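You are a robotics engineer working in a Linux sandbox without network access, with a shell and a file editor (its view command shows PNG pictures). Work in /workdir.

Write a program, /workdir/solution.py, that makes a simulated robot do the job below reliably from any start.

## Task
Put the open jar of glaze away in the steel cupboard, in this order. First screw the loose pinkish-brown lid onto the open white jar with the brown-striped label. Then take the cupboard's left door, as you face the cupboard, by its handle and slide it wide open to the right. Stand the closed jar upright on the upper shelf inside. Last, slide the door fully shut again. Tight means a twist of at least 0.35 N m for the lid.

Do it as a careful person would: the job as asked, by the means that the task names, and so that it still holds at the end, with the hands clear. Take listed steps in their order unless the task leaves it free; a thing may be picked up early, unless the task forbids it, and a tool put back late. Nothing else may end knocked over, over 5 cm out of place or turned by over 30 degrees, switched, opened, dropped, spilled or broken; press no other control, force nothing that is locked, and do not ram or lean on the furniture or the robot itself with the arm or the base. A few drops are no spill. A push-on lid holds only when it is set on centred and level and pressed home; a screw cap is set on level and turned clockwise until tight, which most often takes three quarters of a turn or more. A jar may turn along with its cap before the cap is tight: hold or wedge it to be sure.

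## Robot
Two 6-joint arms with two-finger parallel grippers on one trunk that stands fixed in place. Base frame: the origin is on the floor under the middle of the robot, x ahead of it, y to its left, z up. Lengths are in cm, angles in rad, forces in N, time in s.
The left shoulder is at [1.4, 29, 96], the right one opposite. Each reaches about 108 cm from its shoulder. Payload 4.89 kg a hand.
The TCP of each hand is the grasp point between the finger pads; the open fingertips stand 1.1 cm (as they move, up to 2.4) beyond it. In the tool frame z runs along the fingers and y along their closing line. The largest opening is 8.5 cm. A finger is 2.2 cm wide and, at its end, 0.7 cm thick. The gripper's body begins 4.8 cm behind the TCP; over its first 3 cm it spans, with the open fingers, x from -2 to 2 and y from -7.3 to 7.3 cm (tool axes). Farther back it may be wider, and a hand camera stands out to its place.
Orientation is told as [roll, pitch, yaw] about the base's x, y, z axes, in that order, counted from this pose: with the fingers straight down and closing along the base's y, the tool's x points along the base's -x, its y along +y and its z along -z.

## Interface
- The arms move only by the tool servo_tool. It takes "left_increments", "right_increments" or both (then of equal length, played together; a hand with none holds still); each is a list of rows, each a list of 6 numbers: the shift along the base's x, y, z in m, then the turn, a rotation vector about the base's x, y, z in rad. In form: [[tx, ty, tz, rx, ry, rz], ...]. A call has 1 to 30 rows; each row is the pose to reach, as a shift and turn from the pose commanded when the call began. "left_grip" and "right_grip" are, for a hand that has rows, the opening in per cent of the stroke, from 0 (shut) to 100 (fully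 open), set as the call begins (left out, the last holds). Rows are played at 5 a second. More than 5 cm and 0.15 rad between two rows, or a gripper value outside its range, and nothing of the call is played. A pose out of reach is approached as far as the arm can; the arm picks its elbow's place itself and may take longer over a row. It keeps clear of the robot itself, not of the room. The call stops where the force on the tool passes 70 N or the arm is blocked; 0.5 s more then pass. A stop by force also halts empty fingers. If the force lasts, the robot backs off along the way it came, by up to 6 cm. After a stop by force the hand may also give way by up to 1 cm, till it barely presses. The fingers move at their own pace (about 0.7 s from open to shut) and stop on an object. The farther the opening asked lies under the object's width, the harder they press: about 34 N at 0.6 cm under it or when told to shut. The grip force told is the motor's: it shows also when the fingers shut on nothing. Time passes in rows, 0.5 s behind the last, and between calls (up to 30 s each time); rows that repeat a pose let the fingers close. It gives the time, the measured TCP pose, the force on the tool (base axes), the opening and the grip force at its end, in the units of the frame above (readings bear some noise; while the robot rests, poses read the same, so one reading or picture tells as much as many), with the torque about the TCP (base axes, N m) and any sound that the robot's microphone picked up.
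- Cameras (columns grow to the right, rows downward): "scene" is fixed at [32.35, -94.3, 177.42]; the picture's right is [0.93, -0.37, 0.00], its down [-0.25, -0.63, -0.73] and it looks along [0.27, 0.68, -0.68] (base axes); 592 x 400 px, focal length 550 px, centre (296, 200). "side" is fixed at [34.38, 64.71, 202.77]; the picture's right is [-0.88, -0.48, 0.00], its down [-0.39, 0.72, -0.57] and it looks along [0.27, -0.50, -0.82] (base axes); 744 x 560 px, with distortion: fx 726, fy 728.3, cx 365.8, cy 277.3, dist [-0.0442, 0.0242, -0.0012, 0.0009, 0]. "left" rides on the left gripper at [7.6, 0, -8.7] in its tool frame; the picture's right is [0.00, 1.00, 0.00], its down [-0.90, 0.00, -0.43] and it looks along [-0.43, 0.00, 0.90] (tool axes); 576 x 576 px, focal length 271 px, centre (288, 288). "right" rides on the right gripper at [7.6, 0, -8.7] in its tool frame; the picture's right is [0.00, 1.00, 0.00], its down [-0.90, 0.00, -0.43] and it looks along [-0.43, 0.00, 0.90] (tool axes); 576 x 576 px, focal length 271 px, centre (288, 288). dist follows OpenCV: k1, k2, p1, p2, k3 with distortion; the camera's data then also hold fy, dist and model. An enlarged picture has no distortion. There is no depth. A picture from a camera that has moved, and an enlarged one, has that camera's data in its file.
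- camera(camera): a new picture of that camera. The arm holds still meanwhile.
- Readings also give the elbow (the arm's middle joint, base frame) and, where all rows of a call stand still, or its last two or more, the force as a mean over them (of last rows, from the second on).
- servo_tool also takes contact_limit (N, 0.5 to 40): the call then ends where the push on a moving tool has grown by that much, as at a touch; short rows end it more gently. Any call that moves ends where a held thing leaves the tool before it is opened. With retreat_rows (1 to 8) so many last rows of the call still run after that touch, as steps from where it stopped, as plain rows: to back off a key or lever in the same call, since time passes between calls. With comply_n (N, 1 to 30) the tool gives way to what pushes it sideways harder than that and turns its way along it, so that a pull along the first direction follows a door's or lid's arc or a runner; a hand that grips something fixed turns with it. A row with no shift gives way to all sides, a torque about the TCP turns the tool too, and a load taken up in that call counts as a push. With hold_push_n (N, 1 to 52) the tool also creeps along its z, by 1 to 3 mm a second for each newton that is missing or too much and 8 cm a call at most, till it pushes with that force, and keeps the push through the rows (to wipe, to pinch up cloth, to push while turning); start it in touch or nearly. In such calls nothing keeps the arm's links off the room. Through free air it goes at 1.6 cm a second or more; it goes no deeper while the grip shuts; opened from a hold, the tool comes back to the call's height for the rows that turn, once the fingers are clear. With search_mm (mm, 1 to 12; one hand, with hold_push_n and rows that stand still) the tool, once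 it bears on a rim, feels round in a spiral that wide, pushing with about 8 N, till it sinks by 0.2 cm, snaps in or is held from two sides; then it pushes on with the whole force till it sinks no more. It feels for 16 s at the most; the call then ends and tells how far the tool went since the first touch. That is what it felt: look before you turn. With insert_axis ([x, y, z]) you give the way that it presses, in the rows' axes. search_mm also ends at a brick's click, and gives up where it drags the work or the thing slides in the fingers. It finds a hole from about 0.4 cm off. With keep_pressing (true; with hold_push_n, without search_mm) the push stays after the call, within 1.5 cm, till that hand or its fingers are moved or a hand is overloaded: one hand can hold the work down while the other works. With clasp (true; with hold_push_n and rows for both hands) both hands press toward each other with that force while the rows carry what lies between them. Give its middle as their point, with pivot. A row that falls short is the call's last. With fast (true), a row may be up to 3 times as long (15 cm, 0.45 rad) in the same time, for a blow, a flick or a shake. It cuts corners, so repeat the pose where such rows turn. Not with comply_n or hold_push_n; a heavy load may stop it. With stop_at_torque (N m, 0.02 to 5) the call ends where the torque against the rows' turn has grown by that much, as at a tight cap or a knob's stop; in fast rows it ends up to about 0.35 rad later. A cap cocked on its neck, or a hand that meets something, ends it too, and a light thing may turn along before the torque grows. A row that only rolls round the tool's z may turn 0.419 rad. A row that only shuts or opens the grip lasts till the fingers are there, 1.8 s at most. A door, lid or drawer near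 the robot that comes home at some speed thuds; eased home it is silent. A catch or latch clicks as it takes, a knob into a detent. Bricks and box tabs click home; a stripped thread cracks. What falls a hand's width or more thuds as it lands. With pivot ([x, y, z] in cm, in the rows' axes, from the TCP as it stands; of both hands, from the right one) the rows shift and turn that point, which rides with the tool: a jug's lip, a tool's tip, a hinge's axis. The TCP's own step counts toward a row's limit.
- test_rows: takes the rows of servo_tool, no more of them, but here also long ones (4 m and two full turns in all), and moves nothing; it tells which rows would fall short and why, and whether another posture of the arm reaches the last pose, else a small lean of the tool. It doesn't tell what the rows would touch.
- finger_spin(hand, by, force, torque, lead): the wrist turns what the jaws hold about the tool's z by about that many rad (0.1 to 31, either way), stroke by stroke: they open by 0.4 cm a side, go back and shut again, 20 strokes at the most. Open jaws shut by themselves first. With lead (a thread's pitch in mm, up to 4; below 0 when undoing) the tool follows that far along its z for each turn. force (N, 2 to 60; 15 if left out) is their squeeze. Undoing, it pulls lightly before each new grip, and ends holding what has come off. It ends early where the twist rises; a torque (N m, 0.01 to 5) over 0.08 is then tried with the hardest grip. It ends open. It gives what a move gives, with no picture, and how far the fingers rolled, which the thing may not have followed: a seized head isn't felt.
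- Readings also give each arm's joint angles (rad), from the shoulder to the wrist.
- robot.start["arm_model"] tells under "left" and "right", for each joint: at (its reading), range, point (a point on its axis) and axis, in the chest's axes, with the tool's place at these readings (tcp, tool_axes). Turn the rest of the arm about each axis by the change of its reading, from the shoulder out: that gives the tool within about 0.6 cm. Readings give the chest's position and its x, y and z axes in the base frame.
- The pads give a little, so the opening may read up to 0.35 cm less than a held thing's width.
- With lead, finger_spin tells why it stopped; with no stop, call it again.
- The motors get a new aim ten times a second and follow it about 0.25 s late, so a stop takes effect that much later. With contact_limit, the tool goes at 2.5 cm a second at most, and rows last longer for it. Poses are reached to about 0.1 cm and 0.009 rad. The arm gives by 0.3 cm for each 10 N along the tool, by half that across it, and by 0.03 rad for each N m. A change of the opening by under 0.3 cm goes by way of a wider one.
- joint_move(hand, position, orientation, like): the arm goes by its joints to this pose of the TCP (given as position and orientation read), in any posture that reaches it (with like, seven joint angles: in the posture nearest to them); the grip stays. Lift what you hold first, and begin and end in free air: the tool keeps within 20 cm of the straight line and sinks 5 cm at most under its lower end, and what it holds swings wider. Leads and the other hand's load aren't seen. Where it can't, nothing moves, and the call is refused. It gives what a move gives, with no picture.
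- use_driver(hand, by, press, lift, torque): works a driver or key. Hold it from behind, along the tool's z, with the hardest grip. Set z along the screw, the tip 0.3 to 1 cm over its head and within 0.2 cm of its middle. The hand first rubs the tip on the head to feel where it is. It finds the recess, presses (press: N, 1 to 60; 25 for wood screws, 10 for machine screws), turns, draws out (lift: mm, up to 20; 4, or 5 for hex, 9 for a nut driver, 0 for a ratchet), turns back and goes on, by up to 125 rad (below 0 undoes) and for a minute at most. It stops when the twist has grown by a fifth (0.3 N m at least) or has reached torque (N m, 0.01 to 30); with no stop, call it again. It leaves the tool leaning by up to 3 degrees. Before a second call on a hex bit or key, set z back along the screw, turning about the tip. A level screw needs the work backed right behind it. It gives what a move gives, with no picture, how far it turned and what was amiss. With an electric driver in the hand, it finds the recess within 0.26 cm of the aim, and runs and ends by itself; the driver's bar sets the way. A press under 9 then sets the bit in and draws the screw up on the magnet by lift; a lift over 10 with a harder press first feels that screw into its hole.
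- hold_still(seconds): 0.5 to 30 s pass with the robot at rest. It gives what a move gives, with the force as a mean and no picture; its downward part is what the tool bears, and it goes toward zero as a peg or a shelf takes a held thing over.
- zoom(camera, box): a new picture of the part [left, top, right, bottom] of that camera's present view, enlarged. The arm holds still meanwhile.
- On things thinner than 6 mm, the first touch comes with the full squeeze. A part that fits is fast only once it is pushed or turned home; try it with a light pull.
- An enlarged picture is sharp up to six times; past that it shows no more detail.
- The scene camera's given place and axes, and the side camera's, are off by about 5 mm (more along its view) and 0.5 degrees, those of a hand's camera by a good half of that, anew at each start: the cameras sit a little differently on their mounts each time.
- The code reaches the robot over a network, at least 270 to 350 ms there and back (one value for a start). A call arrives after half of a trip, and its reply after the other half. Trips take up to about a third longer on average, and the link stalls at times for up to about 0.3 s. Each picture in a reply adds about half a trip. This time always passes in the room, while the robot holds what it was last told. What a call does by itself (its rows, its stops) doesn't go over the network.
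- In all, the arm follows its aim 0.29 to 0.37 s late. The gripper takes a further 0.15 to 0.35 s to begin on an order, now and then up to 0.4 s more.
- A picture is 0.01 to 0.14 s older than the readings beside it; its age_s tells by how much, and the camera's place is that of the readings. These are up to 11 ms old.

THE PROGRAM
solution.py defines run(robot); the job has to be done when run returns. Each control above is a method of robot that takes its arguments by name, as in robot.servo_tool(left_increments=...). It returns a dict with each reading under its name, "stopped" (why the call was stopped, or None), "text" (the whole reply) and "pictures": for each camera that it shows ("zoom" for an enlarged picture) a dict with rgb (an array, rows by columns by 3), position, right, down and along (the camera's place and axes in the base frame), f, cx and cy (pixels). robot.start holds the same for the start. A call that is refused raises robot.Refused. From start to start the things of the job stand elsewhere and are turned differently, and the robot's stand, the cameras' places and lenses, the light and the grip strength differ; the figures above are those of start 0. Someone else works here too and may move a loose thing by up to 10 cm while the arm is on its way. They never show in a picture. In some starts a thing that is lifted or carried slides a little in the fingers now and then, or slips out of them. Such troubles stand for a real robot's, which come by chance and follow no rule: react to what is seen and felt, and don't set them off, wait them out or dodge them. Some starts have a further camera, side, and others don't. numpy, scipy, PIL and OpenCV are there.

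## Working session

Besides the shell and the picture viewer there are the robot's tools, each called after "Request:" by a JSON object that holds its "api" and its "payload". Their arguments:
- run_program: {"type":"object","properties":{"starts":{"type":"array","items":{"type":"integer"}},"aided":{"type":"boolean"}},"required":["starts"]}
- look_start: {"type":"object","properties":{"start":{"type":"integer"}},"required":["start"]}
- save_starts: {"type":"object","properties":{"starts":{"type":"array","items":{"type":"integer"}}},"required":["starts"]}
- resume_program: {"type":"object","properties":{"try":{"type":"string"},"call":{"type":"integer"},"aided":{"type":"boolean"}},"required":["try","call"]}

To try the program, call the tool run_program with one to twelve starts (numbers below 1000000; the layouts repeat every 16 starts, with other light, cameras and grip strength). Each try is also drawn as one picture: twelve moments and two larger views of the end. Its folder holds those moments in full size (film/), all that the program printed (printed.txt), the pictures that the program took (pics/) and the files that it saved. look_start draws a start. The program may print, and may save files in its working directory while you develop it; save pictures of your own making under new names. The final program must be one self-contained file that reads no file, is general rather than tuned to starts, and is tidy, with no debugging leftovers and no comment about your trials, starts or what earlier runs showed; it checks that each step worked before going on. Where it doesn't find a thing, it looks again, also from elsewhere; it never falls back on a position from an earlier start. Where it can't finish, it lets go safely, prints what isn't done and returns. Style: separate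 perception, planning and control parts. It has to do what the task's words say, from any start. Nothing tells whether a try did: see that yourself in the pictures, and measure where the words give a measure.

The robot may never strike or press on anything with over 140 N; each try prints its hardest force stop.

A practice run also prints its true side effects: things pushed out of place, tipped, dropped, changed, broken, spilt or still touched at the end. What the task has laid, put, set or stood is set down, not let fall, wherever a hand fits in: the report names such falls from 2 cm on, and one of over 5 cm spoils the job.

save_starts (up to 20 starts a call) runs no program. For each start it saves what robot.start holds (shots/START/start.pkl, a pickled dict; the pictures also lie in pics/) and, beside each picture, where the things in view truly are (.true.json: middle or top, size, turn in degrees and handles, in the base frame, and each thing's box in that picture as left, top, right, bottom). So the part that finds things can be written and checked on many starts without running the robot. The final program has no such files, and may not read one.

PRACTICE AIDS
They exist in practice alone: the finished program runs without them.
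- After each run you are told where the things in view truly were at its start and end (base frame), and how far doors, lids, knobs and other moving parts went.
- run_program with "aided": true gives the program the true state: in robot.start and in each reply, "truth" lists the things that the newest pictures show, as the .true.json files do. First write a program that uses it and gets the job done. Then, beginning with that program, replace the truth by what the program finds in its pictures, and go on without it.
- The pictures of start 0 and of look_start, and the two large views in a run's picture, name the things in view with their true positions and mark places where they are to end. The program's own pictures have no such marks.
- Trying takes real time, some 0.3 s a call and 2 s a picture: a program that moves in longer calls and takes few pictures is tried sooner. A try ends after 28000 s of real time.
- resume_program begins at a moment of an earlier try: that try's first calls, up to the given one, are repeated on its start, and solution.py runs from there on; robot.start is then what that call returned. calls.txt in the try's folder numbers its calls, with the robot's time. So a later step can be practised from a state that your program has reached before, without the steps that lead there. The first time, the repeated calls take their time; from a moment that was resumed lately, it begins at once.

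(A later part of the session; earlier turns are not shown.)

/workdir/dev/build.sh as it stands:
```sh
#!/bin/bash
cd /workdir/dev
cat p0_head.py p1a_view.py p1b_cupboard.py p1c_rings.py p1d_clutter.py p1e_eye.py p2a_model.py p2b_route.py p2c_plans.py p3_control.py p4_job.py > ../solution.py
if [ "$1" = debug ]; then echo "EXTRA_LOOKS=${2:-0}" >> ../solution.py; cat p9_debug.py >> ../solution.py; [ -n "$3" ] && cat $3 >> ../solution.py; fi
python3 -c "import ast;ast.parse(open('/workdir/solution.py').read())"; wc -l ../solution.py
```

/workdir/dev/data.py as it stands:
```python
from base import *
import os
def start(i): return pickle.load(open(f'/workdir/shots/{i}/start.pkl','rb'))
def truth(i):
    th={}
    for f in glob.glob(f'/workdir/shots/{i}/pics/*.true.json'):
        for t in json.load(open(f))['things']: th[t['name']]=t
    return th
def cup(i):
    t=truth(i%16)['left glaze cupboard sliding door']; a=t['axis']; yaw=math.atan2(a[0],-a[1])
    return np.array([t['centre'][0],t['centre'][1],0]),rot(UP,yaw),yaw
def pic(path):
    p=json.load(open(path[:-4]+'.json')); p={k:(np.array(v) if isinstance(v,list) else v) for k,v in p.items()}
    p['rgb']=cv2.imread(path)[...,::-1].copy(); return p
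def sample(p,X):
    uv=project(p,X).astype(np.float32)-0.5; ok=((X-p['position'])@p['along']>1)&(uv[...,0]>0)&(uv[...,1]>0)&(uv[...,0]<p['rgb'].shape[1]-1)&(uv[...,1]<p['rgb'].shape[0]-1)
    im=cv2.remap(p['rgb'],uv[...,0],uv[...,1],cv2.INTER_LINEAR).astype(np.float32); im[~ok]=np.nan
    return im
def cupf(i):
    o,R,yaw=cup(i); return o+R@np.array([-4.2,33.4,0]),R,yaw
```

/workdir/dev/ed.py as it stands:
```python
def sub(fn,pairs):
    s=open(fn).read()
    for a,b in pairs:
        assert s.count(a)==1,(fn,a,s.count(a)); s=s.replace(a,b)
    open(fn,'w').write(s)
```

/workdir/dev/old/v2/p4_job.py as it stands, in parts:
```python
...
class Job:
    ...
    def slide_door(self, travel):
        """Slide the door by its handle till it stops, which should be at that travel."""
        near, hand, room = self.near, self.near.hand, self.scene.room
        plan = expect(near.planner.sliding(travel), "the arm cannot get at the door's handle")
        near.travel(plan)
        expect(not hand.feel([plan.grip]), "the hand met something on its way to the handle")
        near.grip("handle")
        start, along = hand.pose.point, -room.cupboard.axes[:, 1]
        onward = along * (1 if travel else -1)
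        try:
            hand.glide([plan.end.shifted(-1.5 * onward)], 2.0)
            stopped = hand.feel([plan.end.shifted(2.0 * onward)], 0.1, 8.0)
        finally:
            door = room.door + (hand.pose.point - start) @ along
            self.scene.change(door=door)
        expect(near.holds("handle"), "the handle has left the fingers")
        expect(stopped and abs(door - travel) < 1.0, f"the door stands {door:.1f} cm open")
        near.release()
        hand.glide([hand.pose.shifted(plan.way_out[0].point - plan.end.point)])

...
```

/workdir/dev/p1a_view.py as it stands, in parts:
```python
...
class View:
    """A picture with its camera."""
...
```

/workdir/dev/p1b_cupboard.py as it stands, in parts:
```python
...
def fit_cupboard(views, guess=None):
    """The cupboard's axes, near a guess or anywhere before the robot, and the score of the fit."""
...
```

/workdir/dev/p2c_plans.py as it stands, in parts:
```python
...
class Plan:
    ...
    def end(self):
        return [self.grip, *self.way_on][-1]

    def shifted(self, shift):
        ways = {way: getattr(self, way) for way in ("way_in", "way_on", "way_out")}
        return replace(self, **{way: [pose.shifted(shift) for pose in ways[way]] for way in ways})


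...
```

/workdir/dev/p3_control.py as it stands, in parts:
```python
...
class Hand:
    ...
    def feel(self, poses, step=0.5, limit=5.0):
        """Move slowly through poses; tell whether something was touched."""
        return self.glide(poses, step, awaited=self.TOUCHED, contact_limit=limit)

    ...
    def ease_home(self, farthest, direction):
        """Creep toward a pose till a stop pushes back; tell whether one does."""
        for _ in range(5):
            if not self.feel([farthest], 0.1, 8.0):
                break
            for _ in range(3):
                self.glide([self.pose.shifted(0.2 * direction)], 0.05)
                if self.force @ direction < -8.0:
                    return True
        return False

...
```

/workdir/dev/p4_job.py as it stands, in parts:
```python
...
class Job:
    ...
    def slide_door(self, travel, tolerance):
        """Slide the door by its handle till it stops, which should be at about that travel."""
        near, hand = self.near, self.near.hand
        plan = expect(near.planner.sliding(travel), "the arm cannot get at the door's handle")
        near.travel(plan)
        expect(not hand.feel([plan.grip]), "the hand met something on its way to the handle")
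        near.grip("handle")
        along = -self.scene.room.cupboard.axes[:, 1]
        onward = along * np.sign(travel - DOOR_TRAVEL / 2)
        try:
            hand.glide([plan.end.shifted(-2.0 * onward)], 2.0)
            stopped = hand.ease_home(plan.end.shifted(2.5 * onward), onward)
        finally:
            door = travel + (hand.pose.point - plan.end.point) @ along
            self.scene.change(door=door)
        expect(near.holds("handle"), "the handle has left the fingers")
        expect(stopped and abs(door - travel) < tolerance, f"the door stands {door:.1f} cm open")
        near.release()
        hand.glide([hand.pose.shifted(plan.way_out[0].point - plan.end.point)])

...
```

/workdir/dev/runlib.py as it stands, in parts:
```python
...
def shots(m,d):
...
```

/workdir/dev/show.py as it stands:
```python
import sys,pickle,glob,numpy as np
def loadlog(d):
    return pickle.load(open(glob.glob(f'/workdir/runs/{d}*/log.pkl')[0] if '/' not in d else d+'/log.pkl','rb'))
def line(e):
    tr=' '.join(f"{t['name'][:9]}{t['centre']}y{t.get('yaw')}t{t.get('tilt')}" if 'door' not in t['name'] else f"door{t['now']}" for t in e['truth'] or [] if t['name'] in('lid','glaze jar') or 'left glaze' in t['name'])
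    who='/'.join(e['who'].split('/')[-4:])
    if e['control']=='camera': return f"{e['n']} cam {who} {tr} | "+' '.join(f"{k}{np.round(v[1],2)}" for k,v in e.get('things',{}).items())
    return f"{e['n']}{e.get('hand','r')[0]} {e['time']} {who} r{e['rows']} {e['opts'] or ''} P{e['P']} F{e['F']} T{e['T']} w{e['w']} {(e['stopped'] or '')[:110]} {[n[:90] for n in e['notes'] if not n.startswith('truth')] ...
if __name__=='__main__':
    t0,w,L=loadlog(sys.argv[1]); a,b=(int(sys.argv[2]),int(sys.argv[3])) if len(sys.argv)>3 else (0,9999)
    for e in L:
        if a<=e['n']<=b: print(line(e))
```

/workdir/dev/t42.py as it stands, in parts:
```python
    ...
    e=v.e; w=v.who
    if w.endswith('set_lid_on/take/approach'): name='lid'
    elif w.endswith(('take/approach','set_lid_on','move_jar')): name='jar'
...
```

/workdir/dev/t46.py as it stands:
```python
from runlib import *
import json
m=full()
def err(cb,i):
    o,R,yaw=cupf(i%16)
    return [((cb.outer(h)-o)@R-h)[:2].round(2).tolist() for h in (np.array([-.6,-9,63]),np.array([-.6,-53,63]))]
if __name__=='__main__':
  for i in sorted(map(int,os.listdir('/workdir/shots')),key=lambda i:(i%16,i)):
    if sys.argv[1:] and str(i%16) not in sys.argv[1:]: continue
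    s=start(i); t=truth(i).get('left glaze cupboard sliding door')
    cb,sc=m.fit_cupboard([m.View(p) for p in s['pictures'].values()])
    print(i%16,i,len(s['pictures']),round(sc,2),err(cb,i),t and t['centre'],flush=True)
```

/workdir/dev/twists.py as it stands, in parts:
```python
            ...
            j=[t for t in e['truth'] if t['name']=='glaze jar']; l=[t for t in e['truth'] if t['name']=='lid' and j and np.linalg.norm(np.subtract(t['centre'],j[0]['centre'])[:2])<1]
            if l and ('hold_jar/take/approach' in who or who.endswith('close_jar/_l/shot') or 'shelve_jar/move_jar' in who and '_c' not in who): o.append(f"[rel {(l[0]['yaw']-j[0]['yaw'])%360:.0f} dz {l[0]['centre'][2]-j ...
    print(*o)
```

```bash
cd /workdir/dev; F='s/stopped in row/STOP/; s/: the force on the tool changed[^[]*//; s/close_jar\///; s/set_lid_on\///; s/lid\[[0-9., -]*100.9\]y-90.0t0//'; python3 show.py 030_start37 125 132 | cut -c1-260 | sed -e "$F"; python3 show.py 030_start44 124 131 | cut -c1-260 | sed -e "$F"; python3 show.py 030_start52 130 137 | cut -c1-260 | sed -e "$F"; python3 - <<'EOF'
from show import *
t0,w,L=loadlog('030_start37'); print(L[127]['stopped'])
EOF
```

```text
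125r 351.9 slide_door/feel/servo r16 {'contact_limit': 5.0} P[69.01, -23.14, 63.16] F[-0.3, -0.3, 0.6] T[0.0, -0.01, 0.0] w5.04  
126r 355.1 slide_door/grip/set_opening/servo r6 {'right_grip': 0.0} P[69.02, -22.99, 63.15] F[1.3, 3.0, 0.0] T[-0.02, -0.07, 0.0] w1.08  
127r 360.7 slide_door/servo r22  P[69.0, 18.97, 63.16] F[-4.3, -1.9, 0.3] T[-0.08, 0.05, -0.08] w1.08  
128r 366.5 slide_door/ease_home/feel/servo r28 {'contact_limit': 8.0} P[69.02, 21.01, 63.16] F[-4.5, -0.2, -0.5] T[-0.06, -0.14, -0.03] w1.08 STOP 25 (right hand)['heard
129r 368.8 slide_door/ease_home/servo r5  P[69.02, 21.01, 63.16] F[-7.2, -8.3, 0.9] T[0.0, 0.05, 0.06] w1.08  
130r 372.0 slide_door/release/set_opening/servo r6 {'right_grip': 58.82352941176471} P[69.02, 21.01, 63.17] F[0.2, 0.0, 1.3] T[0.02, 0.06, -0.01] w5.02  
131r 374.1 slide_door/servo r4  P[62.19, 21.17, 63.17] F[-0.4, 0.5, -0.1] T[-0.03, -0.02, 0.02] w5.02  
132r 381.3 rest/go/follow/servo r28  P[57.32, -44.81, 103.32] F[0.3, 0.1, 0.8] T[0.04, -0.01, -0.02] w5.02  
124r 372.3 slide_door/feel/servo r16 {'contact_limit': 5.0} P[54.29, -28.08, 66.23] F[0.4, 0.3, 0.1] T[-0.03, 0.03, -0.02] w5.05  
125r 375.3 slide_door/grip/set_opening/servo r6 {'right_grip': 0.0} P[54.28, -28.03, 66.23] F[1.1, 2.5, 0.3] T[0.28, 0.03, 0.11] w1.11  
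126r 381.4 slide_door/servo r23  P[54.28, 13.91, 66.19] F[7.1, -1.6, 0.9] T[-0.08, -0.09, -0.19] w1.11  
127r 387.4 slide_door/ease_home/feel/servo r28 {'contact_limit': 8.0} P[54.3, 15.99, 66.23] F[3.4, -1.6, -0.1] T[-0.09, -0.2, -0.11] w1.11 STOP 26 (right hand)['heard: t
128r 389.8 slide_door/ease_home/servo r5  P[54.3, 15.99, 66.23] F[7.3, -4.9, -0.3] T[-0.12, -0.13, -0.09] w1.11  
129r 392.2 slide_door/ease_home/servo r5  P[54.3, 15.99, 66.23] F[8.5, -12.1, -0.1] T[-0.07, -0.15, -0.09] w1.11  
130r 395.9 slide_door/release/set_opening/servo r6 {'right_grip': 58.82352941176471} P[54.3, 15.99, 66.23] F[-0.6, 1.0, -0.5] T[-0.01, 0.01, 0.02] w4.99  
131r 398.1 slide_door/servo r4  P[46.96, 16.38, 66.36] F[0.6, 0.0, 0.2] T[-0.04, 0.0, 0.03] w4.99  
130r 355.2 slide_door/feel/servo r15 {'contact_limit': 5.0} P[73.9, -28.03, 63.19] F[-0.1, -1.0, -0.5] T[-0.02, 0.01, -0.01] w5.04  
131r 358.3 slide_door/grip/set_opening/servo r6 {'right_grip': 0.0} P[73.9, -28.03, 63.19] F[0.3, 0.1, 0.0] T[-0.06, 0.01, -0.05] w1.09  
132r 364.2 slide_door/servo r23  P[73.93, 13.92, 63.19] F[6.5, -1.8, 3.0] T[-0.11, -0.11, -0.13] w1.09  
133r 369.8 slide_door/ease_home/feel/servo r28 {'contact_limit': 8.0} P[73.91, 15.98, 63.19] F[0.1, -1.6, 3.5] T[0.14, 0.12, -0.14] w1.09 STOP 24 (right hand)
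134r 372.1 slide_door/ease_home/servo r5  P[73.91, 15.98, 63.19] F[-0.6, -5.1, 5.5] T[0.07, 0.17, 0.0] w1.09  
135r 374.4 slide_door/ease_home/servo r5  P[73.91, 15.98, 63.19] F[-0.7, -12.7, 4.5] T[0.02, -0.02, -0.07] w1.09  
136r 377.3 slide_door/release/set_opening/servo r6 {'right_grip': 58.82352941176471} P[73.92, 15.97, 63.19] F[1.1, -0.7, 0.5] T[-0.01, 0.01, 0.02] w5.07  
137r 379.4 slide_door/servo r4  P[66.83, 16.36, 63.07] F[-0.4, 0.1, 0.2] T[-0.03, -0.02, 0.0] w5.07  
stopped in row 25 (right hand): the force on the tool changed by as much as was asked; the commanded pose now lies on the row's line, as far along as the tool got
```

```bash
cd /workdir/dev; cat > t53.py <<'EOF'
from t46 import *
E=[]
for i in sorted(map(int,os.listdir('/workdir/shots')),key=lambda i:(i%16,i))[int(sys.argv[1])::2]:
    s=start(i)
    cb,sc=m.fit_cupboard([m.View(p) for k,p in s['pictures'].items() if k!='side']); e=np.abs(err(cb,i)).max()
    E.append(round(e,1))
    if e>1.2 or sc<0.27: print(i%16,i,round(sc,2),err(cb,i),flush=True)
print(sorted(map(float,E)))
EOF
python3 t53.py 0 > /tmp/a.txt & python3 t53.py 1; wait; cat /tmp/a.txt; python3 t42.py 025_ 029_ 030_ | tail -30
```

```text
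0 48 0.31 [[2.04, -0.4], [1.7, -0.39]]
1 17 0.34 [[0.32, -0.12], [1.5, -0.1]]
2 18 0.3 [[1.38, 0.86], [0.67, 0.86]]
2 50 0.29 [[0.6, -0.43], [1.52, -0.42]]
2 242 0.29 [[1.81, 0.11], [3.13, 0.13]]
2 306 0.27 [[-0.28, -0.01], [-0.04, -0.01]]
[0.1, 0.2, 0.2, 0.2, 0.2, 0.2, 0.2, 0.3, 0.3, 0.3, 0.3, 0.3, 0.3, 0.3, 0.3, 0.3, 0.3, 0.4, 0.4, 0.4, 0.4, 0.4, 0.5, 0.5, 0.6, 0.6, 0.7, 0.7, 0.8, 0.8, 0.8, 0.8, 0.9, 1.4, 1.5, 1.5, 2.0, 3.1]
2 2 0.32 [[1.39, 0.13], [0.87, 0.13]]
2 66 0.31 [[1.91, 0.39], [1.47, 0.39]]
3 51 0.27 [[1.92, -2.39], [2.94, -2.38]]
6 54 0.27 [[2.19, 0.11], [1.96, 0.11]]
14 14 0.26 [[2.33, -0.12], [1.99, -0.11]]
14 46 0.27 [[-0.42, -0.22], [-0.25, -0.22]]
[0.0, 0.1, 0.1, 0.2, 0.2, 0.2, 0.2, 0.3, 0.3, 0.3, 0.3, 0.3, 0.3, 0.4, 0.4, 0.4, 0.4, 0.4, 0.4, 0.4, 0.4, 0.5, 0.6, 0.6, 0.6, 0.6, 0.7, 0.7, 0.7, 0.7, 0.7, 0.9, 1.1, 1.4, 1.9, 2.2, 2.3, 2.9]
closed:approach 59 lowest [(0.53, 0.33, '030_start52', 33), (0.58, 0.32, '029_start52', 33), (0.6, 0.3, '030_start36', 33), (0.68, 0.39, '029_start130', 57)] median 0.93 false max 0.39 err max 0.82
closed:move_jar:shelf 17 lowest [(0.76, 0.18, '029_start41', 198), (0.79, 0.19, '030_start52', 125), (0.79, 0.17, '025_start50', 141), (0.82, 0.26, '029_start48', 171)] median 0.84 false max 0.29 err max 0.45
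lid:approach 50 lowest [(0.57, 0.18, '029_start52', 283), (0.58, 0.16, '029_start52', 155), (0.59, 0.17, '029_start52', 91), (0.6, 0.16, '029_start52', 219)] median 0.93 false max 0.89 err max 15.12
mouth:approach 23 lowest [(0.62, 0.18, '029_start41', 14), (0.64, 0.19, '029_start41', 12), (0.64, 0.18, '025_start24', 12), (0.66, 0.2, '029_start48', 12)] median 0.72 false max 0.23 err max 0.2
mouth:move_jar 11 lowest [(0.68, 0.18, '029_start41', 25), (0.69, 0.19, '029_start48', 25), (0.72, 0.17, '025_start50', 26), (0.75, 0.19, '029_start130', 26)] median 0.76 false max 0.21 err max 0.15
mouth:set_lid_on 25 lowest [(0.54, 0.19, '029_start52', 293), (0.55, 0.23, '029_start52', 229), (0.55, 0.23, '029_start52', 357), (0.55, 0.24, '029_start52', 165)] median 0.61 false max 0.24 err max 0.21
```

```bash
cd /workdir/dev; cat > /tmp/e6.py <<'EOF'
import sys; sys.path.insert(0,'/workdir/dev')
from ed import sub
sub('p3_control.py',[("self.feel([farthest], 0.1, 8.0)","self.feel([farthest], 0.05, 8.0)")])
sub('p4_job.py',[("plan.end.shifted(-2.0 * onward)","plan.end.shifted(-1.5 * onward)")])
EOF
python3 /tmp/e6.py; cat > t54.py <<'EOF'
from t46 import *
import data
seen=set()
for d in sorted(glob.glob('/workdir/runs/02[2-9]_*')+glob.glob('/workdir/runs/03*_*'),reverse=True):
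    if 'start' not in d: continue
    i=int(d.split('start')[1])
    if i in seen or not os.path.exists(d+'/log.pkl'): continue
    seen.add(i)
    V=[v for v in shots(m,d) if v.who.endswith('survey')][:4]
    S=[m.View(data.pic(f)) for f in glob.glob(d+'/pics/000_*.png') if 'side' not in f]
    c0,_=m.fit_cupboard(S); c2,s2=m.fit_cupboard(V+S,c0)
    print(i,np.abs(err(c0,i)).max(),np.abs(err(c2,i)).max(0),end=' | ',flush=True)
EOF
python3 t54.py; ./build.sh debug 0
```

```text
52 0.6 [0.28 0.41] | 51 2.94 [0.19 0.11] | 49 0.67 [0.28 0.27] | 44 0.21 [0.13 0.11] | 37 0.77 [0.12 0.21] | 36 0.31 [0.09 0.11] | 48 2.04 [0.54 0.15] | 41 0.44 [0.39 0.02] | 22 0.6 [0.07 0.45] | 21 0.61 [0.15 0.09] | 130 0.23 [0.35 0.27] | 60 0.34 [0.18 0.11] | 50 1.52 [0.3  0.16] | 25 1.08 [0.14 0.13] | 24 0.26 [0.18 0.4 ] | 23 0.24 [0.29 0.01] | 17 1.5 [0.11 0.16] | 9 0.29 [0.32 0.54] | 8 0.55 [0.22 0.09] | 7 0.36 [0.11 0.2 ] | 6 0.13 [0.07 0.23] | 5 0.28 [0.02 0.23] | 3 0.75 [0.21 0.09] | 2 1.39 [0.31 0.09] | 15 0.61 [0.17 0.18] | 14 2.33 [0.04 0.03] | 13 0.31 [0.06 0.08] | 4 0.3 [0.24 0.12] | 18 1.38 [0.18 0.25] | 11 0.4 [0.56 0.2 ] | 1 0.45 [0.14 0.1 ] | 0 0.14 [0.1  0.06] | 12 0.52 [0.35 0.17] | 10 0.91 [0.19 0.22] | 1668 ../solution.py
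```

Request:
{"api": "run_program", "payload": {"starts": [1000,1001,1002,1003,1004,1005,1006,1007,1008,1009,1010,1011]}}

```text
start 1000: the program ran to its end; ended at 603 s after 286 calls; force stops 0; side effects: none; picture: runs/031_start1000/film.png
truly, at the start (base frame, cm): glaze jar middle [85.6, -17.9, 95.6], turned -3.0 degrees; left glaze cupboard sliding door middle [79.2, -8.4, 52.8], slid to 0.0 (shut 0.0, open 44.0)
truly, at the end (base frame, cm): glaze jar middle [92.3, -5.2, 60.1], turned 7.0 degrees; left glaze cupboard sliding door middle [79.2, -8.4, 52.8], slid to -0.0 (shut 0.0, open 44.0)
truly, parts that move: left glaze cupboard sliding door slides from 0 (shut) to 440 (open) mm: 0 at the start, 0 to 440 on the way, -0 at the end; right glaze cupboard sliding door slides from 0 (shut) to 440 (open) mm: 0 at the start, 0 to 0 on the way, 0 at the end
Could not screw the lid on tight: the lid turns without getting tight.
  [setback after entry 153 ]
Could not stand the jar on the shelf: the jar has slipped in the fingers.
The jar is closed and put away, and the door is shut.

start 1001: the program ran to its end; ended at 408 s after 185 calls; force stops 0; side effects: none; picture: runs/031_start1001/film.png
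truly, at the start (base frame, cm): glaze jar middle [85.0, -13.3, 95.6], turned -164.0 degrees; left glaze cupboard sliding door middle [74.2, -8.4, 52.8], slid to 0.0 (shut 0.0, open 44.0)
truly, at the end (base frame, cm): glaze jar middle [87.6, -0.2, 60.1], turned -157.0 degrees; left glaze cupboard sliding door middle [74.2, -8.4, 52.8], slid to -0.0 (shut 0.0, open 44.0)
truly, parts that move: left glaze cupboard sliding door slides from 0 (shut) to 440 (open) mm: 0 at the start, 0 to 440 on the way, -0 at the end; right glaze cupboard sliding door slides from 0 (shut) to 440 (open) mm: 0 at the start, 0 to 0 on the way, 0 at the end
The jar is closed and put away, and the door is shut.

start 1002: the program ran to its end; ended at 363 s after 162 calls; force stops 0; side effects: none; picture: runs/031_start1002/film.png
truly, at the start (base frame, cm): glaze jar middle [78.0, -14.6, 95.6], turned 21.0 degrees; left glaze cupboard sliding door middle [74.2, -8.4, 52.8], slid to 0.0 (shut 0.0, open 44.0); lid middle [87.0, -32.0, 90.7], turned 180.0 degrees
truly, at the end (base frame, cm): glaze jar middle [87.5, -0.2, 60.1], turned 20.0 degrees; left glaze cupboard sliding door middle [74.2, -8.4, 52.8], slid to -0.0 (shut 0.0, open 44.0)
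truly, parts that move: left glaze cupboard sliding door slides from 0 (shut) to 440 (open) mm: 0 at the start, 0 to 440 on the way, -0 at the end; right glaze cupboard sliding door slides from 0 (shut) to 440 (open) mm: 0 at the start, 0 to 0 on the way, 0 at the end
The jar is closed and put away, and the door is shut.

start 1003: the program ran to its end; ended at 353 s after 154 calls; force stops 0; side effects: none; picture: runs/031_start1003/film.png
truly, at the start (base frame, cm): glaze jar middle [65.1, -29.4, 95.6], turned 49.0 degrees; left glaze cupboard sliding door middle [64.2, -3.4, 52.8], slid to 0.0 (shut 0.0, open 44.0)
truly, at the end (base frame, cm): glaze jar middle [77.7, 5.2, 60.1], turned 65.0 degrees; left glaze cupboard sliding door middle [64.2, -3.4, 52.8], slid to -0.0 (shut 0.0, open 44.0)
truly, parts that move: left glaze cupboard sliding door slides from 0 (shut) to 440 (open) mm: 0 at the start, 0 to 440 on the way, -0 at the end; right glaze cupboard sliding door slides from 0 (shut) to 440 (open) mm: 0 at the start, 0 to 0 on the way, 0 at the end
The jar is closed and put away, and the door is shut.

start 1004: the program ran to its end; ended at 405 s after 179 calls; force stops 0; side effects: none; picture: runs/031_start1004/film.png
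truly, at the start (base frame, cm): glaze jar middle [89.1, -5.1, 95.6], turned 88.0 degrees; left glaze cupboard sliding door middle [59.2, -8.4, 52.8], slid to 0.0 (shut 0.0, open 44.0); lid middle [72.0, -32.0, 90.7], turned 180.0 degrees; rinsing bowl middle [71.0, 7.0, 93.6], turned 180.0 degrees; lid middle [95.0, -20.0, 100.9], turned -90.0 degrees; kiln wash jar middle [95.0, -20.0, 95.6], turned -90.0 degrees
truly, at the end (base frame, cm): glaze jar middle [72.8, 0.0, 60.1], turned 85.0 degrees; left glaze cupboard sliding door middle [59.2, -8.4, 52.8], slid to -0.0 (shut 0.0, open 44.0)
truly, parts that move: left glaze cupboard sliding door slides from 0 (shut) to 440 (open) mm: 0 at the start, 0 to 440 on the way, -0 at the end; right glaze cupboard sliding door slides from 0 (shut) to 440 (open) mm: 0 at the start, 0 to 0 on the way, 0 at the end
The jar is closed and put away, and the door is shut.

start 1005: the program ran to its end; ended at 347 s after 159 calls; force stops 0; side effects: none; picture: runs/031_start1005/film.png
truly, at the start (base frame, cm): glaze jar middle [78.0, -24.6, 95.6], turned 167.0 degrees; left glaze cupboard sliding door middle [79.2, -3.4, 52.8], slid to 0.0 (shut 0.0, open 44.0)
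truly, at the end (base frame, cm): glaze jar middle [92.6, 0.0, 60.1], turned 173.0 degrees; left glaze cupboard sliding door middle [79.2, -3.4, 52.8], slid to -0.0 (shut 0.0, open 44.0)
truly, parts that move: left glaze cupboard sliding door slides from 0 (shut) to 440 (open) mm: 0 at the start, 0 to 440 on the way, -0 at the end; right glaze cupboard sliding door slides from 0 (shut) to 440 (open) mm: 0 at the start, 0 to 0 on the way, 0 at the end
The jar is closed and put away, and the door is shut.

start 1006: the program ran to its end; ended at 411 s after 182 calls; force stops 0; side effects: none; picture: runs/031_start1006/film.png
truly, at the start (base frame, cm): glaze jar middle [85.8, -19.3, 95.6], turned -96.0 degrees; left glaze cupboard sliding door middle [64.2, -13.4, 52.8], slid to 0.0 (shut 0.0, open 44.0); rinsing bowl middle [76.0, 2.0, 93.6], turned -180.0 degrees; lid middle [77.0, -37.0, 90.7], turned -180.0 degrees
truly, at the end (base frame, cm): glaze jar middle [77.7, -5.0, 60.1], turned -92.0 degrees; left glaze cupboard sliding door middle [64.2, -13.4, 52.8], slid to -0.0 (shut 0.0, open 44.0)
truly, parts that move: left glaze cupboard sliding door slides from 0 (shut) to 440 (open) mm: 0 at the start, 0 to 440 on the way, -0 at the end; right glaze cupboard sliding door slides from 0 (shut) to 440 (open) mm: 0 at the start, 0 to 0 on the way, 0 at the end
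The jar is closed and put away, and the door is shut.

start 1007: the program ran to its end; ended at 334 s after 155 calls; force stops 0; side effects: none; picture: runs/031_start1007/film.png
truly, at the start (base frame, cm): glaze jar middle [80.4, -12.8, 95.6], turned -88.0 degrees; left glaze cupboard sliding door middle [79.2, -13.4, 52.8], slid to 0.0 (shut 0.0, open 44.0); lid middle [92.0, -37.0, 90.7], turned 180.0 degrees
truly, at the end (base frame, cm): glaze jar middle [92.9, -10.2, 60.1], turned -86.0 degrees; left glaze cupboard sliding door middle [79.2, -13.4, 52.8], slid to -0.0 (shut 0.0, open 44.0)
truly, parts that move: left glaze cupboard sliding door slides from 0 (shut) to 440 (open) mm: 0 at the start, 0 to 440 on the way, -0 at the end; right glaze cupboard sliding door slides from 0 (shut) to 440 (open) mm: 0 at the start, 0 to 0 on the way, 0 at the end
The jar is closed and put away, and the door is shut.

start 1008: the program ran to its end; ended at 407 s after 183 calls; force stops 0; side effects: none; picture: runs/031_start1008/film.png
truly, at the start (base frame, cm): glaze jar middle [86.5, -14.9, 95.6], turned 158.0 degrees; left glaze cupboard sliding door middle [74.2, -3.4, 52.8], slid to 0.0 (shut 0.0, open 44.0)
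truly, at the end (base frame, cm): glaze jar middle [87.6, -0.3, 60.1], turned 154.0 degrees; left glaze cupboard sliding door middle [74.2, -3.4, 52.8], slid to 0.0 (shut 0.0, open 44.0)
truly, parts that move: left glaze cupboard sliding door slides from 0 (shut) to 440 (open) mm: 0 at the start, 0 to 440 on the way, 0 at the end; right glaze cupboard sliding door slides from 0 (shut) to 440 (open) mm: 0 at the start, 0 to 0 on the way, 0 at the end
The jar is closed and put away, and the door is shut.

start 1009: the program ran to its end; ended at 355 s after 158 calls; force stops 0; side effects: none; picture: runs/031_start1009/film.png
truly, at the start (base frame, cm): glaze jar middle [84.9, -26.4, 95.6], turned -5.0 degrees; left glaze cupboard sliding door middle [84.2, -8.4, 52.8], slid to 0.0 (shut 0.0, open 44.0)
truly, at the end (base frame, cm): glaze jar middle [97.6, -9.8, 60.1], turned -6.0 degrees; left glaze cupboard sliding door middle [84.2, -8.4, 52.8], slid to 0.0 (shut 0.0, open 44.0)
truly, parts that move: left glaze cupboard sliding door slides from 0 (shut) to 440 (open) mm: 0 at the start, 0 to 440 on the way, 0 at the end; right glaze cupboard sliding door slides from 0 (shut) to 440 (open) mm: 0 at the start, 0 to 0 on the way, 0 at the end
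The jar is closed and put away, and the door is shut.

start 1010: the program ran to its end; ended at 489 s after 204 calls; force stops 0; side effects: none; picture: runs/031_start1010/film.png
truly, at the start (base frame, cm): glaze jar middle [63.7, 88.6, 95.6], turned 62.0 degrees; left glaze cupboard sliding door middle [47.8, 78.3, 52.8], slid to 0.0 (shut 0.0, open 44.0); lid middle [73.5, 70.7, 90.7], turned -135.0 degrees
truly, at the end (base frame, cm): glaze jar middle [54.5, 90.0, 60.1], turned 91.0 degrees; left glaze cupboard sliding door middle [47.8, 78.3, 52.8], slid to -0.0 (shut 0.0, open 44.0)
truly, parts that move: left glaze cupboard sliding door slides from 0 (shut) to 440 (open) mm: 0 at the start, 0 to 440 on the way, -0 at the end; right glaze cupboard sliding door slides from 0 (shut) to 440 (open) mm: 0 at the start, 0 to 0 on the way, 0 at the end
The jar is closed and put away, and the door is shut.

start 1011: the program ran to its end; ended at 650 s after 302 calls; force stops 0; side effects: none; picture: runs/031_start1011/film.png
truly, at the start (base frame, cm): glaze jar middle [99.0, -26.6, 95.6], turned 102.0 degrees; left glaze cupboard sliding door middle [84.2, -13.4, 52.8], slid to 0.0 (shut 0.0, open 44.0)
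truly, at the end (base frame, cm): glaze jar middle [97.4, -10.2, 60.1], turned 124.0 degrees; left glaze cupboard sliding door middle [84.2, -13.4, 52.8], slid to -0.0 (shut 0.0, open 44.0)
truly, parts that move: left glaze cupboard sliding door slides from 0 (shut) to 440 (open) mm: 0 at the start, 0 to 440 on the way, -0 at the end; right glaze cupboard sliding door slides from 0 (shut) to 440 (open) mm: 0 at the start, 0 to 0 on the way, 0 at the end
  [setback after entry 51 ]
Could not screw the lid on tight: the jar has slipped in the fingers.
Could not screw the lid on tight: the lid turns without getting tight.
The jar is closed and put away, and the door is shut.
```

```bash
cd /workdir/dev; ls; ls ../runs | tail -30; wc -l p*.py
```

```text
base.py
build.sh
cuperr.py
data.py
devlib.py
ed.py
ex1.py
ex2.py
ex3.py
ex4.py
ex5.py
logs.py
mkinject.py
mont.py
moved.py
old
p0_head.py
p1a_view.py
p1b_cupboard.py
p1c_rings.py
p1d_clutter.py
p1e_eye.py
p2a_model.py
p2b_route.py
p2c_plans.py
p3_control.py
p4_job.py
p9_debug.py
replay.py
runlib.py
show.py
slides.py
sounds.py
story.py
story2.py
story3.py
t1.py
t10.py
t11.py
t12.py
t13.py
t14.py
t15.py
t16.py
t17.py
t18.py
t19.py
t2.py
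t20.py
t21.py
t22.py
t23.py
t24.py
t25.py
t26.py
t27.py
t28.py
t29.py
t3.py
t30.py
t31.py
t32.py
t33.py
t34.py
t35.py
t36.py
t37.py
t38.py
t39.py
t4.py
t40.py
t41.py
t42.py
t43.py
t44.py
t45.py
t46.py
t47.py
t48.py
t49.py
t5.py
t50.py
t51.py
t52.py
t53.py
t54.py
t6.py
t7.py
t8.py
t9.py
twists.py
x_inject.py
x_inject_body.py
x_probe.py
x_probe2.py
x_tight.py
025_start17
025_start23
025_start24
025_start25
025_start50
025_start60
029_start130
029_start21
029_start22
029_start41
029_start48
029_start52
030_start36
030_start37
030_start44
030_start49
030_start51
030_start52
031_start1000
031_start1001
031_start1002
031_start1003
031_start1004
031_start1005
031_start1006
031_start1007
031_start1008
031_start1009
031_start1010
031_start1011
  126 p0_head.py
  100 p1a_view.py
   70 p1b_cupboard.py
   87 p1c_rings.py
   48 p1d_clutter.py
   56 p1e_eye.py
  222 p2a_model.py
   66 p2b_route.py
  277 p2c_plans.py
  276 p3_control.py
  294 p4_job.py
   45 p9_debug.py
 1667 total
```

```bash
cd /workdir/dev; cat p4_job.py
```

```text
# ----------------------------------------------------------------------------
# The job: the steps, their checks and the way back from a setback
# ----------------------------------------------------------------------------

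SURVEY_PLACES, SURVEY_REACH = (-45.0, -55.0, -35.0), 28.0
FEELING_OPENING, ASKEW_HEIGHT = 4.6, 0.55
SCREWING_PUSH, LEAST_SCREWING = 5.0, 2.5
SEATING_TORQUE, TIGHT_TORQUE, AIMED_TORQUE = 0.2, 0.45, 0.52


class Job:
    """Does the steps in their order; the arm that is farther from the work only helps to screw."""

    TRIES = 6

    def __init__(self, robot):
        self.body, self.scene = Body(robot), Scene()
        self.near, self.far = (Worker(self.body, name, self.scene) for name in ("right", "left"))
        self.near.helper, self.far.helper = self.far, self.near
        self.cupboard_views = []
        self.surveys, self.screwed, self.door_shut = 0, 0.0, 0.0

    @property
    def jar(self):
        return self.scene.room.things["jar"]

    def run(self):
        steps = {"find the cupboard": self.find_cupboard,
                 "screw the lid on tight": self.close_jar,
                 "slide the door open": self.open_door,
                 "stand the jar on the shelf": self.shelve_jar,
                 "slide the door shut": lambda again: self.slide_door(self.door_shut, 0.5),
                 "draw the arm back": lambda again: self.near.rest()}
        for name, step in list(steps.items()):
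            if not self.attempt(name, step):
                self.attempt("let go", lambda again: self.let_go())
                print("Not done:", ", ".join(steps))
                return
            del steps[name]
        print("The jar is closed and put away, and the door is shut.")

    def attempt(self, name, step):
        for tries in range(self.TRIES):
            try:
                if tries:
                    self.let_go()
                step(again=tries > 0)
                return True
            except Setback as setback:
                print(f"Could not {name}: {setback}.")
        return False

    def let_go(self):
        """Free both hands, the one with a load last, and send the far arm to its rest."""
        if self.scene.room:
            for worker in sorted((self.near, self.far), key=lambda worker: bool(worker.load)):
                worker.let_go()
                if worker is self.far:
                    worker.rest()

    # Looking

    def find_cupboard(self, again):
        pictures = dict(self.body.robot.start["pictures"])
        if again:
            for hand in (self.near.hand, self.far.hand):
                hand.glide([Pose(hand.pose.point, turn((0, 1, 0), -0.2) @ hand.pose.axes)])
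            pictures = {camera: self.body.picture(camera) for camera in pictures}
        self.cupboard_views = [View(picture) for picture in pictures.values()]
        cupboard, score = fit_cupboard(self.cupboard_views)
        expect(score > 0.2, "its edges do not show in the pictures")
        self.scene.room = Room(cupboard, Clutter())
        work = cupboard.outer((0, -TOP_WIDTH / 3, TOP_Z))
        self.near, self.far = sorted((self.near, self.far),
                                     key=lambda worker: np.linalg.norm(worker.arm.base - work))
        self.far.rest()

    def survey(self):
        """Look over the top, each time from elsewhere; what lies far aside is kept as last seen."""
        near, room = self.near, self.scene.room
        v = SURVEY_PLACES[self.surveys % len(SURVEY_PLACES)]
        plan = expect(near.planner.survey(v), "no place to look at the top from")
        near.travel(plan)
        shots = [near.eye.shot()]
        for pose in plan.way_in[1:]:
            near.hand.glide([pose], 3.5)
            shots.append(near.eye.shot())
        if not self.surveys:
            near.eye.calibrate(shots)
        self.surveys += 1
        views = [near.eye.view(shots[index]) for index in (1, 0, 2, 3)]
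        if not room.door:
            self.cupboard_views += views
            self.scene.change(cupboard=fit_cupboard(self.cupboard_views, room.cupboard)[0])
        cupboard, earlier = self.scene.room.cupboard, room.clutter.points
        jar = find_on_top(views, OPEN_JAR, cupboard) or find_on_top(views, CLOSED_JAR, cupboard)
        things = [expect(jar, "the jar is not in sight")]
        if jar.ring is JAR_MOUTH:
            things.append(expect(find_on_top(views, LID, cupboard), "the lid is not in sight"))
        aside = earlier[np.abs(earlier[:, 1] - v) > SURVEY_REACH]
        depth = max(18.0, *(cupboard.inner(thing.foot)[0] for thing in things)) + 14.0
        clutter = Clutter([*aside, *find_clutter(views, cupboard, things)], depth)
        self.scene.change(things={thing.name: thing for thing in things}, clutter=clutter)

    # Moving the jar

    def move_jar(self, plan):
        """Stand the jar that is held at the end of the plan's way and see that it stands there."""
        near = self.near
        near.carry(plan.way_on[:-1])
        expect(near.hand.touch_down(plan.end) < 2.5, "the jar met something over its place")
        near.release()
        near.hand.glide(plan.way_out[:1], 1.5)
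        self.scene.locate("jar", near.eye.view())
        near.hand.glide(plan.way_out)

    def make_jar_handy(self, *tests):
        """Move the jar on the top, if need be, so that the first test that can be passed is."""
        for test in tests:
            if test(self.near.planner):
                return
            if self.near.planner.staging(test):
                self.move_jar(self.near.take("jar", lambda planner: planner.staging(test)))
                return
        raise Setback("the arms cannot work with the jar anywhere on the top")

    # The lid

    def close_jar(self, again):
        tests = (lambda planner: planner.workable(in_place=True, least_score=Planner.AMPLE_GAP),
                 lambda planner: planner.workable(in_place=True),
                 lambda planner: planner.workable(in_place=False))
        self.survey()
        self.make_jar_handy(*tests)
        if self.jar.ring is JAR_MOUTH:
            self.set_lid_on()
            self.make_jar_handy(*tests)
        self.screw_lid(self.hold_jar())
        self.let_go()
        self.scene.place(CLOSED_JAR.at(self.jar.foot))

    def set_lid_on(self):
        near = self.near
        near.carry(near.take("lid", Planner.lid_pick).way_on)
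        for _ in range(3):
            near.travel(expect(near.planner.lid_setting(near.load), "the lid cannot get to the jar"))
            view = near.eye.view()
            if np.linalg.norm(self.scene.locate("jar", view)) < 0.9:
                break
        lid = find_held_lid(view, near.load.thing_at(near.hand.pose))
        near.load = Load(expect(lid, "the lid does not sit well in the fingers"), near.hand.pose)
        self.seat_lid(near.load.tool_for(self.jar.foot + LID_SEAT_Z * UP))
        near.release()
        self.scene.remove(LID)
        self.scene.place(COVERED_JAR.at(self.jar.foot))
        self.screwed = 0.0
        near.hand.glide([near.hand.pose.backed(5.0)])

    def seat_lid(self, seat):
        """Lower the lid over the neck; if it lands on the rim, try again nearer to the touch."""
        hand = self.near.hand
        hand.glide([seat.shifted(2.5 * UP)], 1.5)
        try:
            for _ in range(8):
                hanging = hand.torque
                if hand.touch_down(seat) < 0.4:
                    return
                hand.glide([hand.pose.shifted(-0.17 * UP)])
                toward = np.cross(UP, hand.torque - hanging)
                seat = seat.shifted(0.1 * toward / (np.linalg.norm(toward) + 1e-3))
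                hand.glide([hand.pose.shifted(0.6 * UP)])
            raise Setback("the lid keeps landing on the rim")
        except Setback:
            hand.glide([seat.shifted(4.0 * UP)], 1.0)
            raise

    def hold_jar(self):
        """Hold the jar with one arm, on the top if the far one reaches it; give the other arm."""
        hold = self.near.planner.helping().holding()
        if hold:
            holder = self.far
            self.near.travel(hold.partner)
            holder.take("jar", Planner.holding, self.near.eye)
        else:
            holder = self.near
            holder.carry(holder.take("jar", Planner.meeting).way_on)
        self.scene.place(holder.load.thing_at(holder.way_back[-1]))
        return holder.helper

    def reach_lid(self, turner):
        """Feel how high the lid is on the held jar, put the fingers round it and give that pose.

        A lid that is too high sits askew; pinching it from two sides lets it drop over the neck.
        """
        hand, plan = turner.hand, expect(turner.planner.screwing(), "the arm cannot get at the lid")
        tips_on_lid = Pose(self.jar.top + fingertip_reach(FEELING_OPENING) * UP, plan.grip.axes)
        turner.travel(plan)
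        for _ in range(3):
            hand.set_opening(FEELING_OPENING)
            height = hand.touch_down(tips_on_lid, depth=3.0)
            hand.glide([hand.pose.shifted(0.7 * UP)])
            hand.set_opening(plan.opening)
            grip = plan.grip.shifted(height * UP) if height < ASKEW_HEIGHT else plan.grip
            expect(not hand.feel([grip]), "the fingers do not pass the lid")
            if height < ASKEW_HEIGHT:
                return grip
            for pose in (grip.turned(-SCREW_STROKE, self.jar.foot), grip):
                hand.glide([pose])
                turner.grip("lid")
                turner.release()
            hand.glide(plan.way_in[:1])
        raise Setback("the lid sits askew")

    def screw_lid(self, turner):
        """Turn the lid, stroke by stroke, till it is tight."""
        hand, grip = turner.hand, self.reach_lid(turner)
        for _ in range(6):
            turner.grip("lid")
            wound = hand.joints[-1]
            tight = self.screw_stroke(hand)
            turned = abs(hand.joints[-1] - wound)
            if tight and self.screwed + turned < LEAST_SCREWING:
                hand.glide([grip])
                raise Setback("the lid sticks too early on its thread")
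            self.screwed += turned
            expect(turner.helper.holds("jar"), "the jar has left the fingers")
            turner.release()
            if tight:
                return
            hand.glide([grip])
        raise Setback("the lid turns without getting tight")

    @staticmethod
    def screw_stroke(hand):
        """One stroke, which ends in small steps once the lid resists; tell whether it is tight."""
        angles = np.linspace(0, SCREW_STROKE, 16)
        if not hand.twist(angles, SEATING_TORQUE, hold_push_n=SCREWING_PUSH):
            return False
        for _ in range(10):
            hand.twist([TIGHTENING_TURN / 10] * 2, 2 * AIMED_TORQUE)
            if hand.torque[2] >= AIMED_TORQUE:
                break
        return hand.torque[2] >= TIGHT_TORQUE

    # The cupboard

    def open_door(self, again):
        """Open the door up to its stop, which tells more exactly where it will be shut."""
        if again and not self.scene.room.door:
            self.survey()
        self.slide_door(DOOR_TRAVEL, 1.8)
        self.door_shut = self.scene.room.door - DOOR_TRAVEL

    def slide_door(self, travel, tolerance):
        """Slide the door by its handle till it stops, which should be at about that travel."""
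        near, hand = self.near, self.near.hand
        plan = expect(near.planner.sliding(travel), "the arm cannot get at the door's handle")
        near.travel(plan)
        expect(not hand.feel([plan.grip]), "the hand met something on its way to the handle")
        near.grip("handle")
        along = -self.scene.room.cupboard.axes[:, 1]
        onward = along * np.sign(travel - DOOR_TRAVEL / 2)
        try:
            hand.glide([plan.end.shifted(-1.5 * onward)], 2.0)
            stopped = hand.ease_home(plan.end.shifted(2.5 * onward), onward)
        finally:
            door = travel + (hand.pose.point - plan.end.point) @ along
            self.scene.change(door=door)
        expect(near.holds("handle"), "the handle has left the fingers")
        expect(stopped and abs(door - travel) < tolerance, f"the door stands {door:.1f} cm open")
        near.release()
        hand.glide([hand.pose.shifted(plan.way_out[0].point - plan.end.point)])

    def shelve_jar(self, again):
        if again:
            if self.jar.foot[2] < APRON_Z and self.jar_on_shelf():
                return
            self.survey()
        self.make_jar_handy(Planner.shelving)
        self.move_jar(self.near.take("jar", Planner.shelving))

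    def jar_on_shelf(self):
        """Whether the jar is seen to stand on the shelf, well behind its edge."""
        cupboard = self.scene.room.cupboard
        self.near.travel(expect(self.near.planner.shelf_view(), "no place to look at the shelf from"))
        middle = CLOSED_JAR.at(cupboard.outer((SHELF_DEPTH, -27.0, SHELF_Z)))
        jar = find_near(self.near.eye.view(), middle)
        return bool(jar) and cupboard.inner(jar.foot)[0] > SHELF_U + jar.radius


def run(robot):
    Job(robot).run()
```

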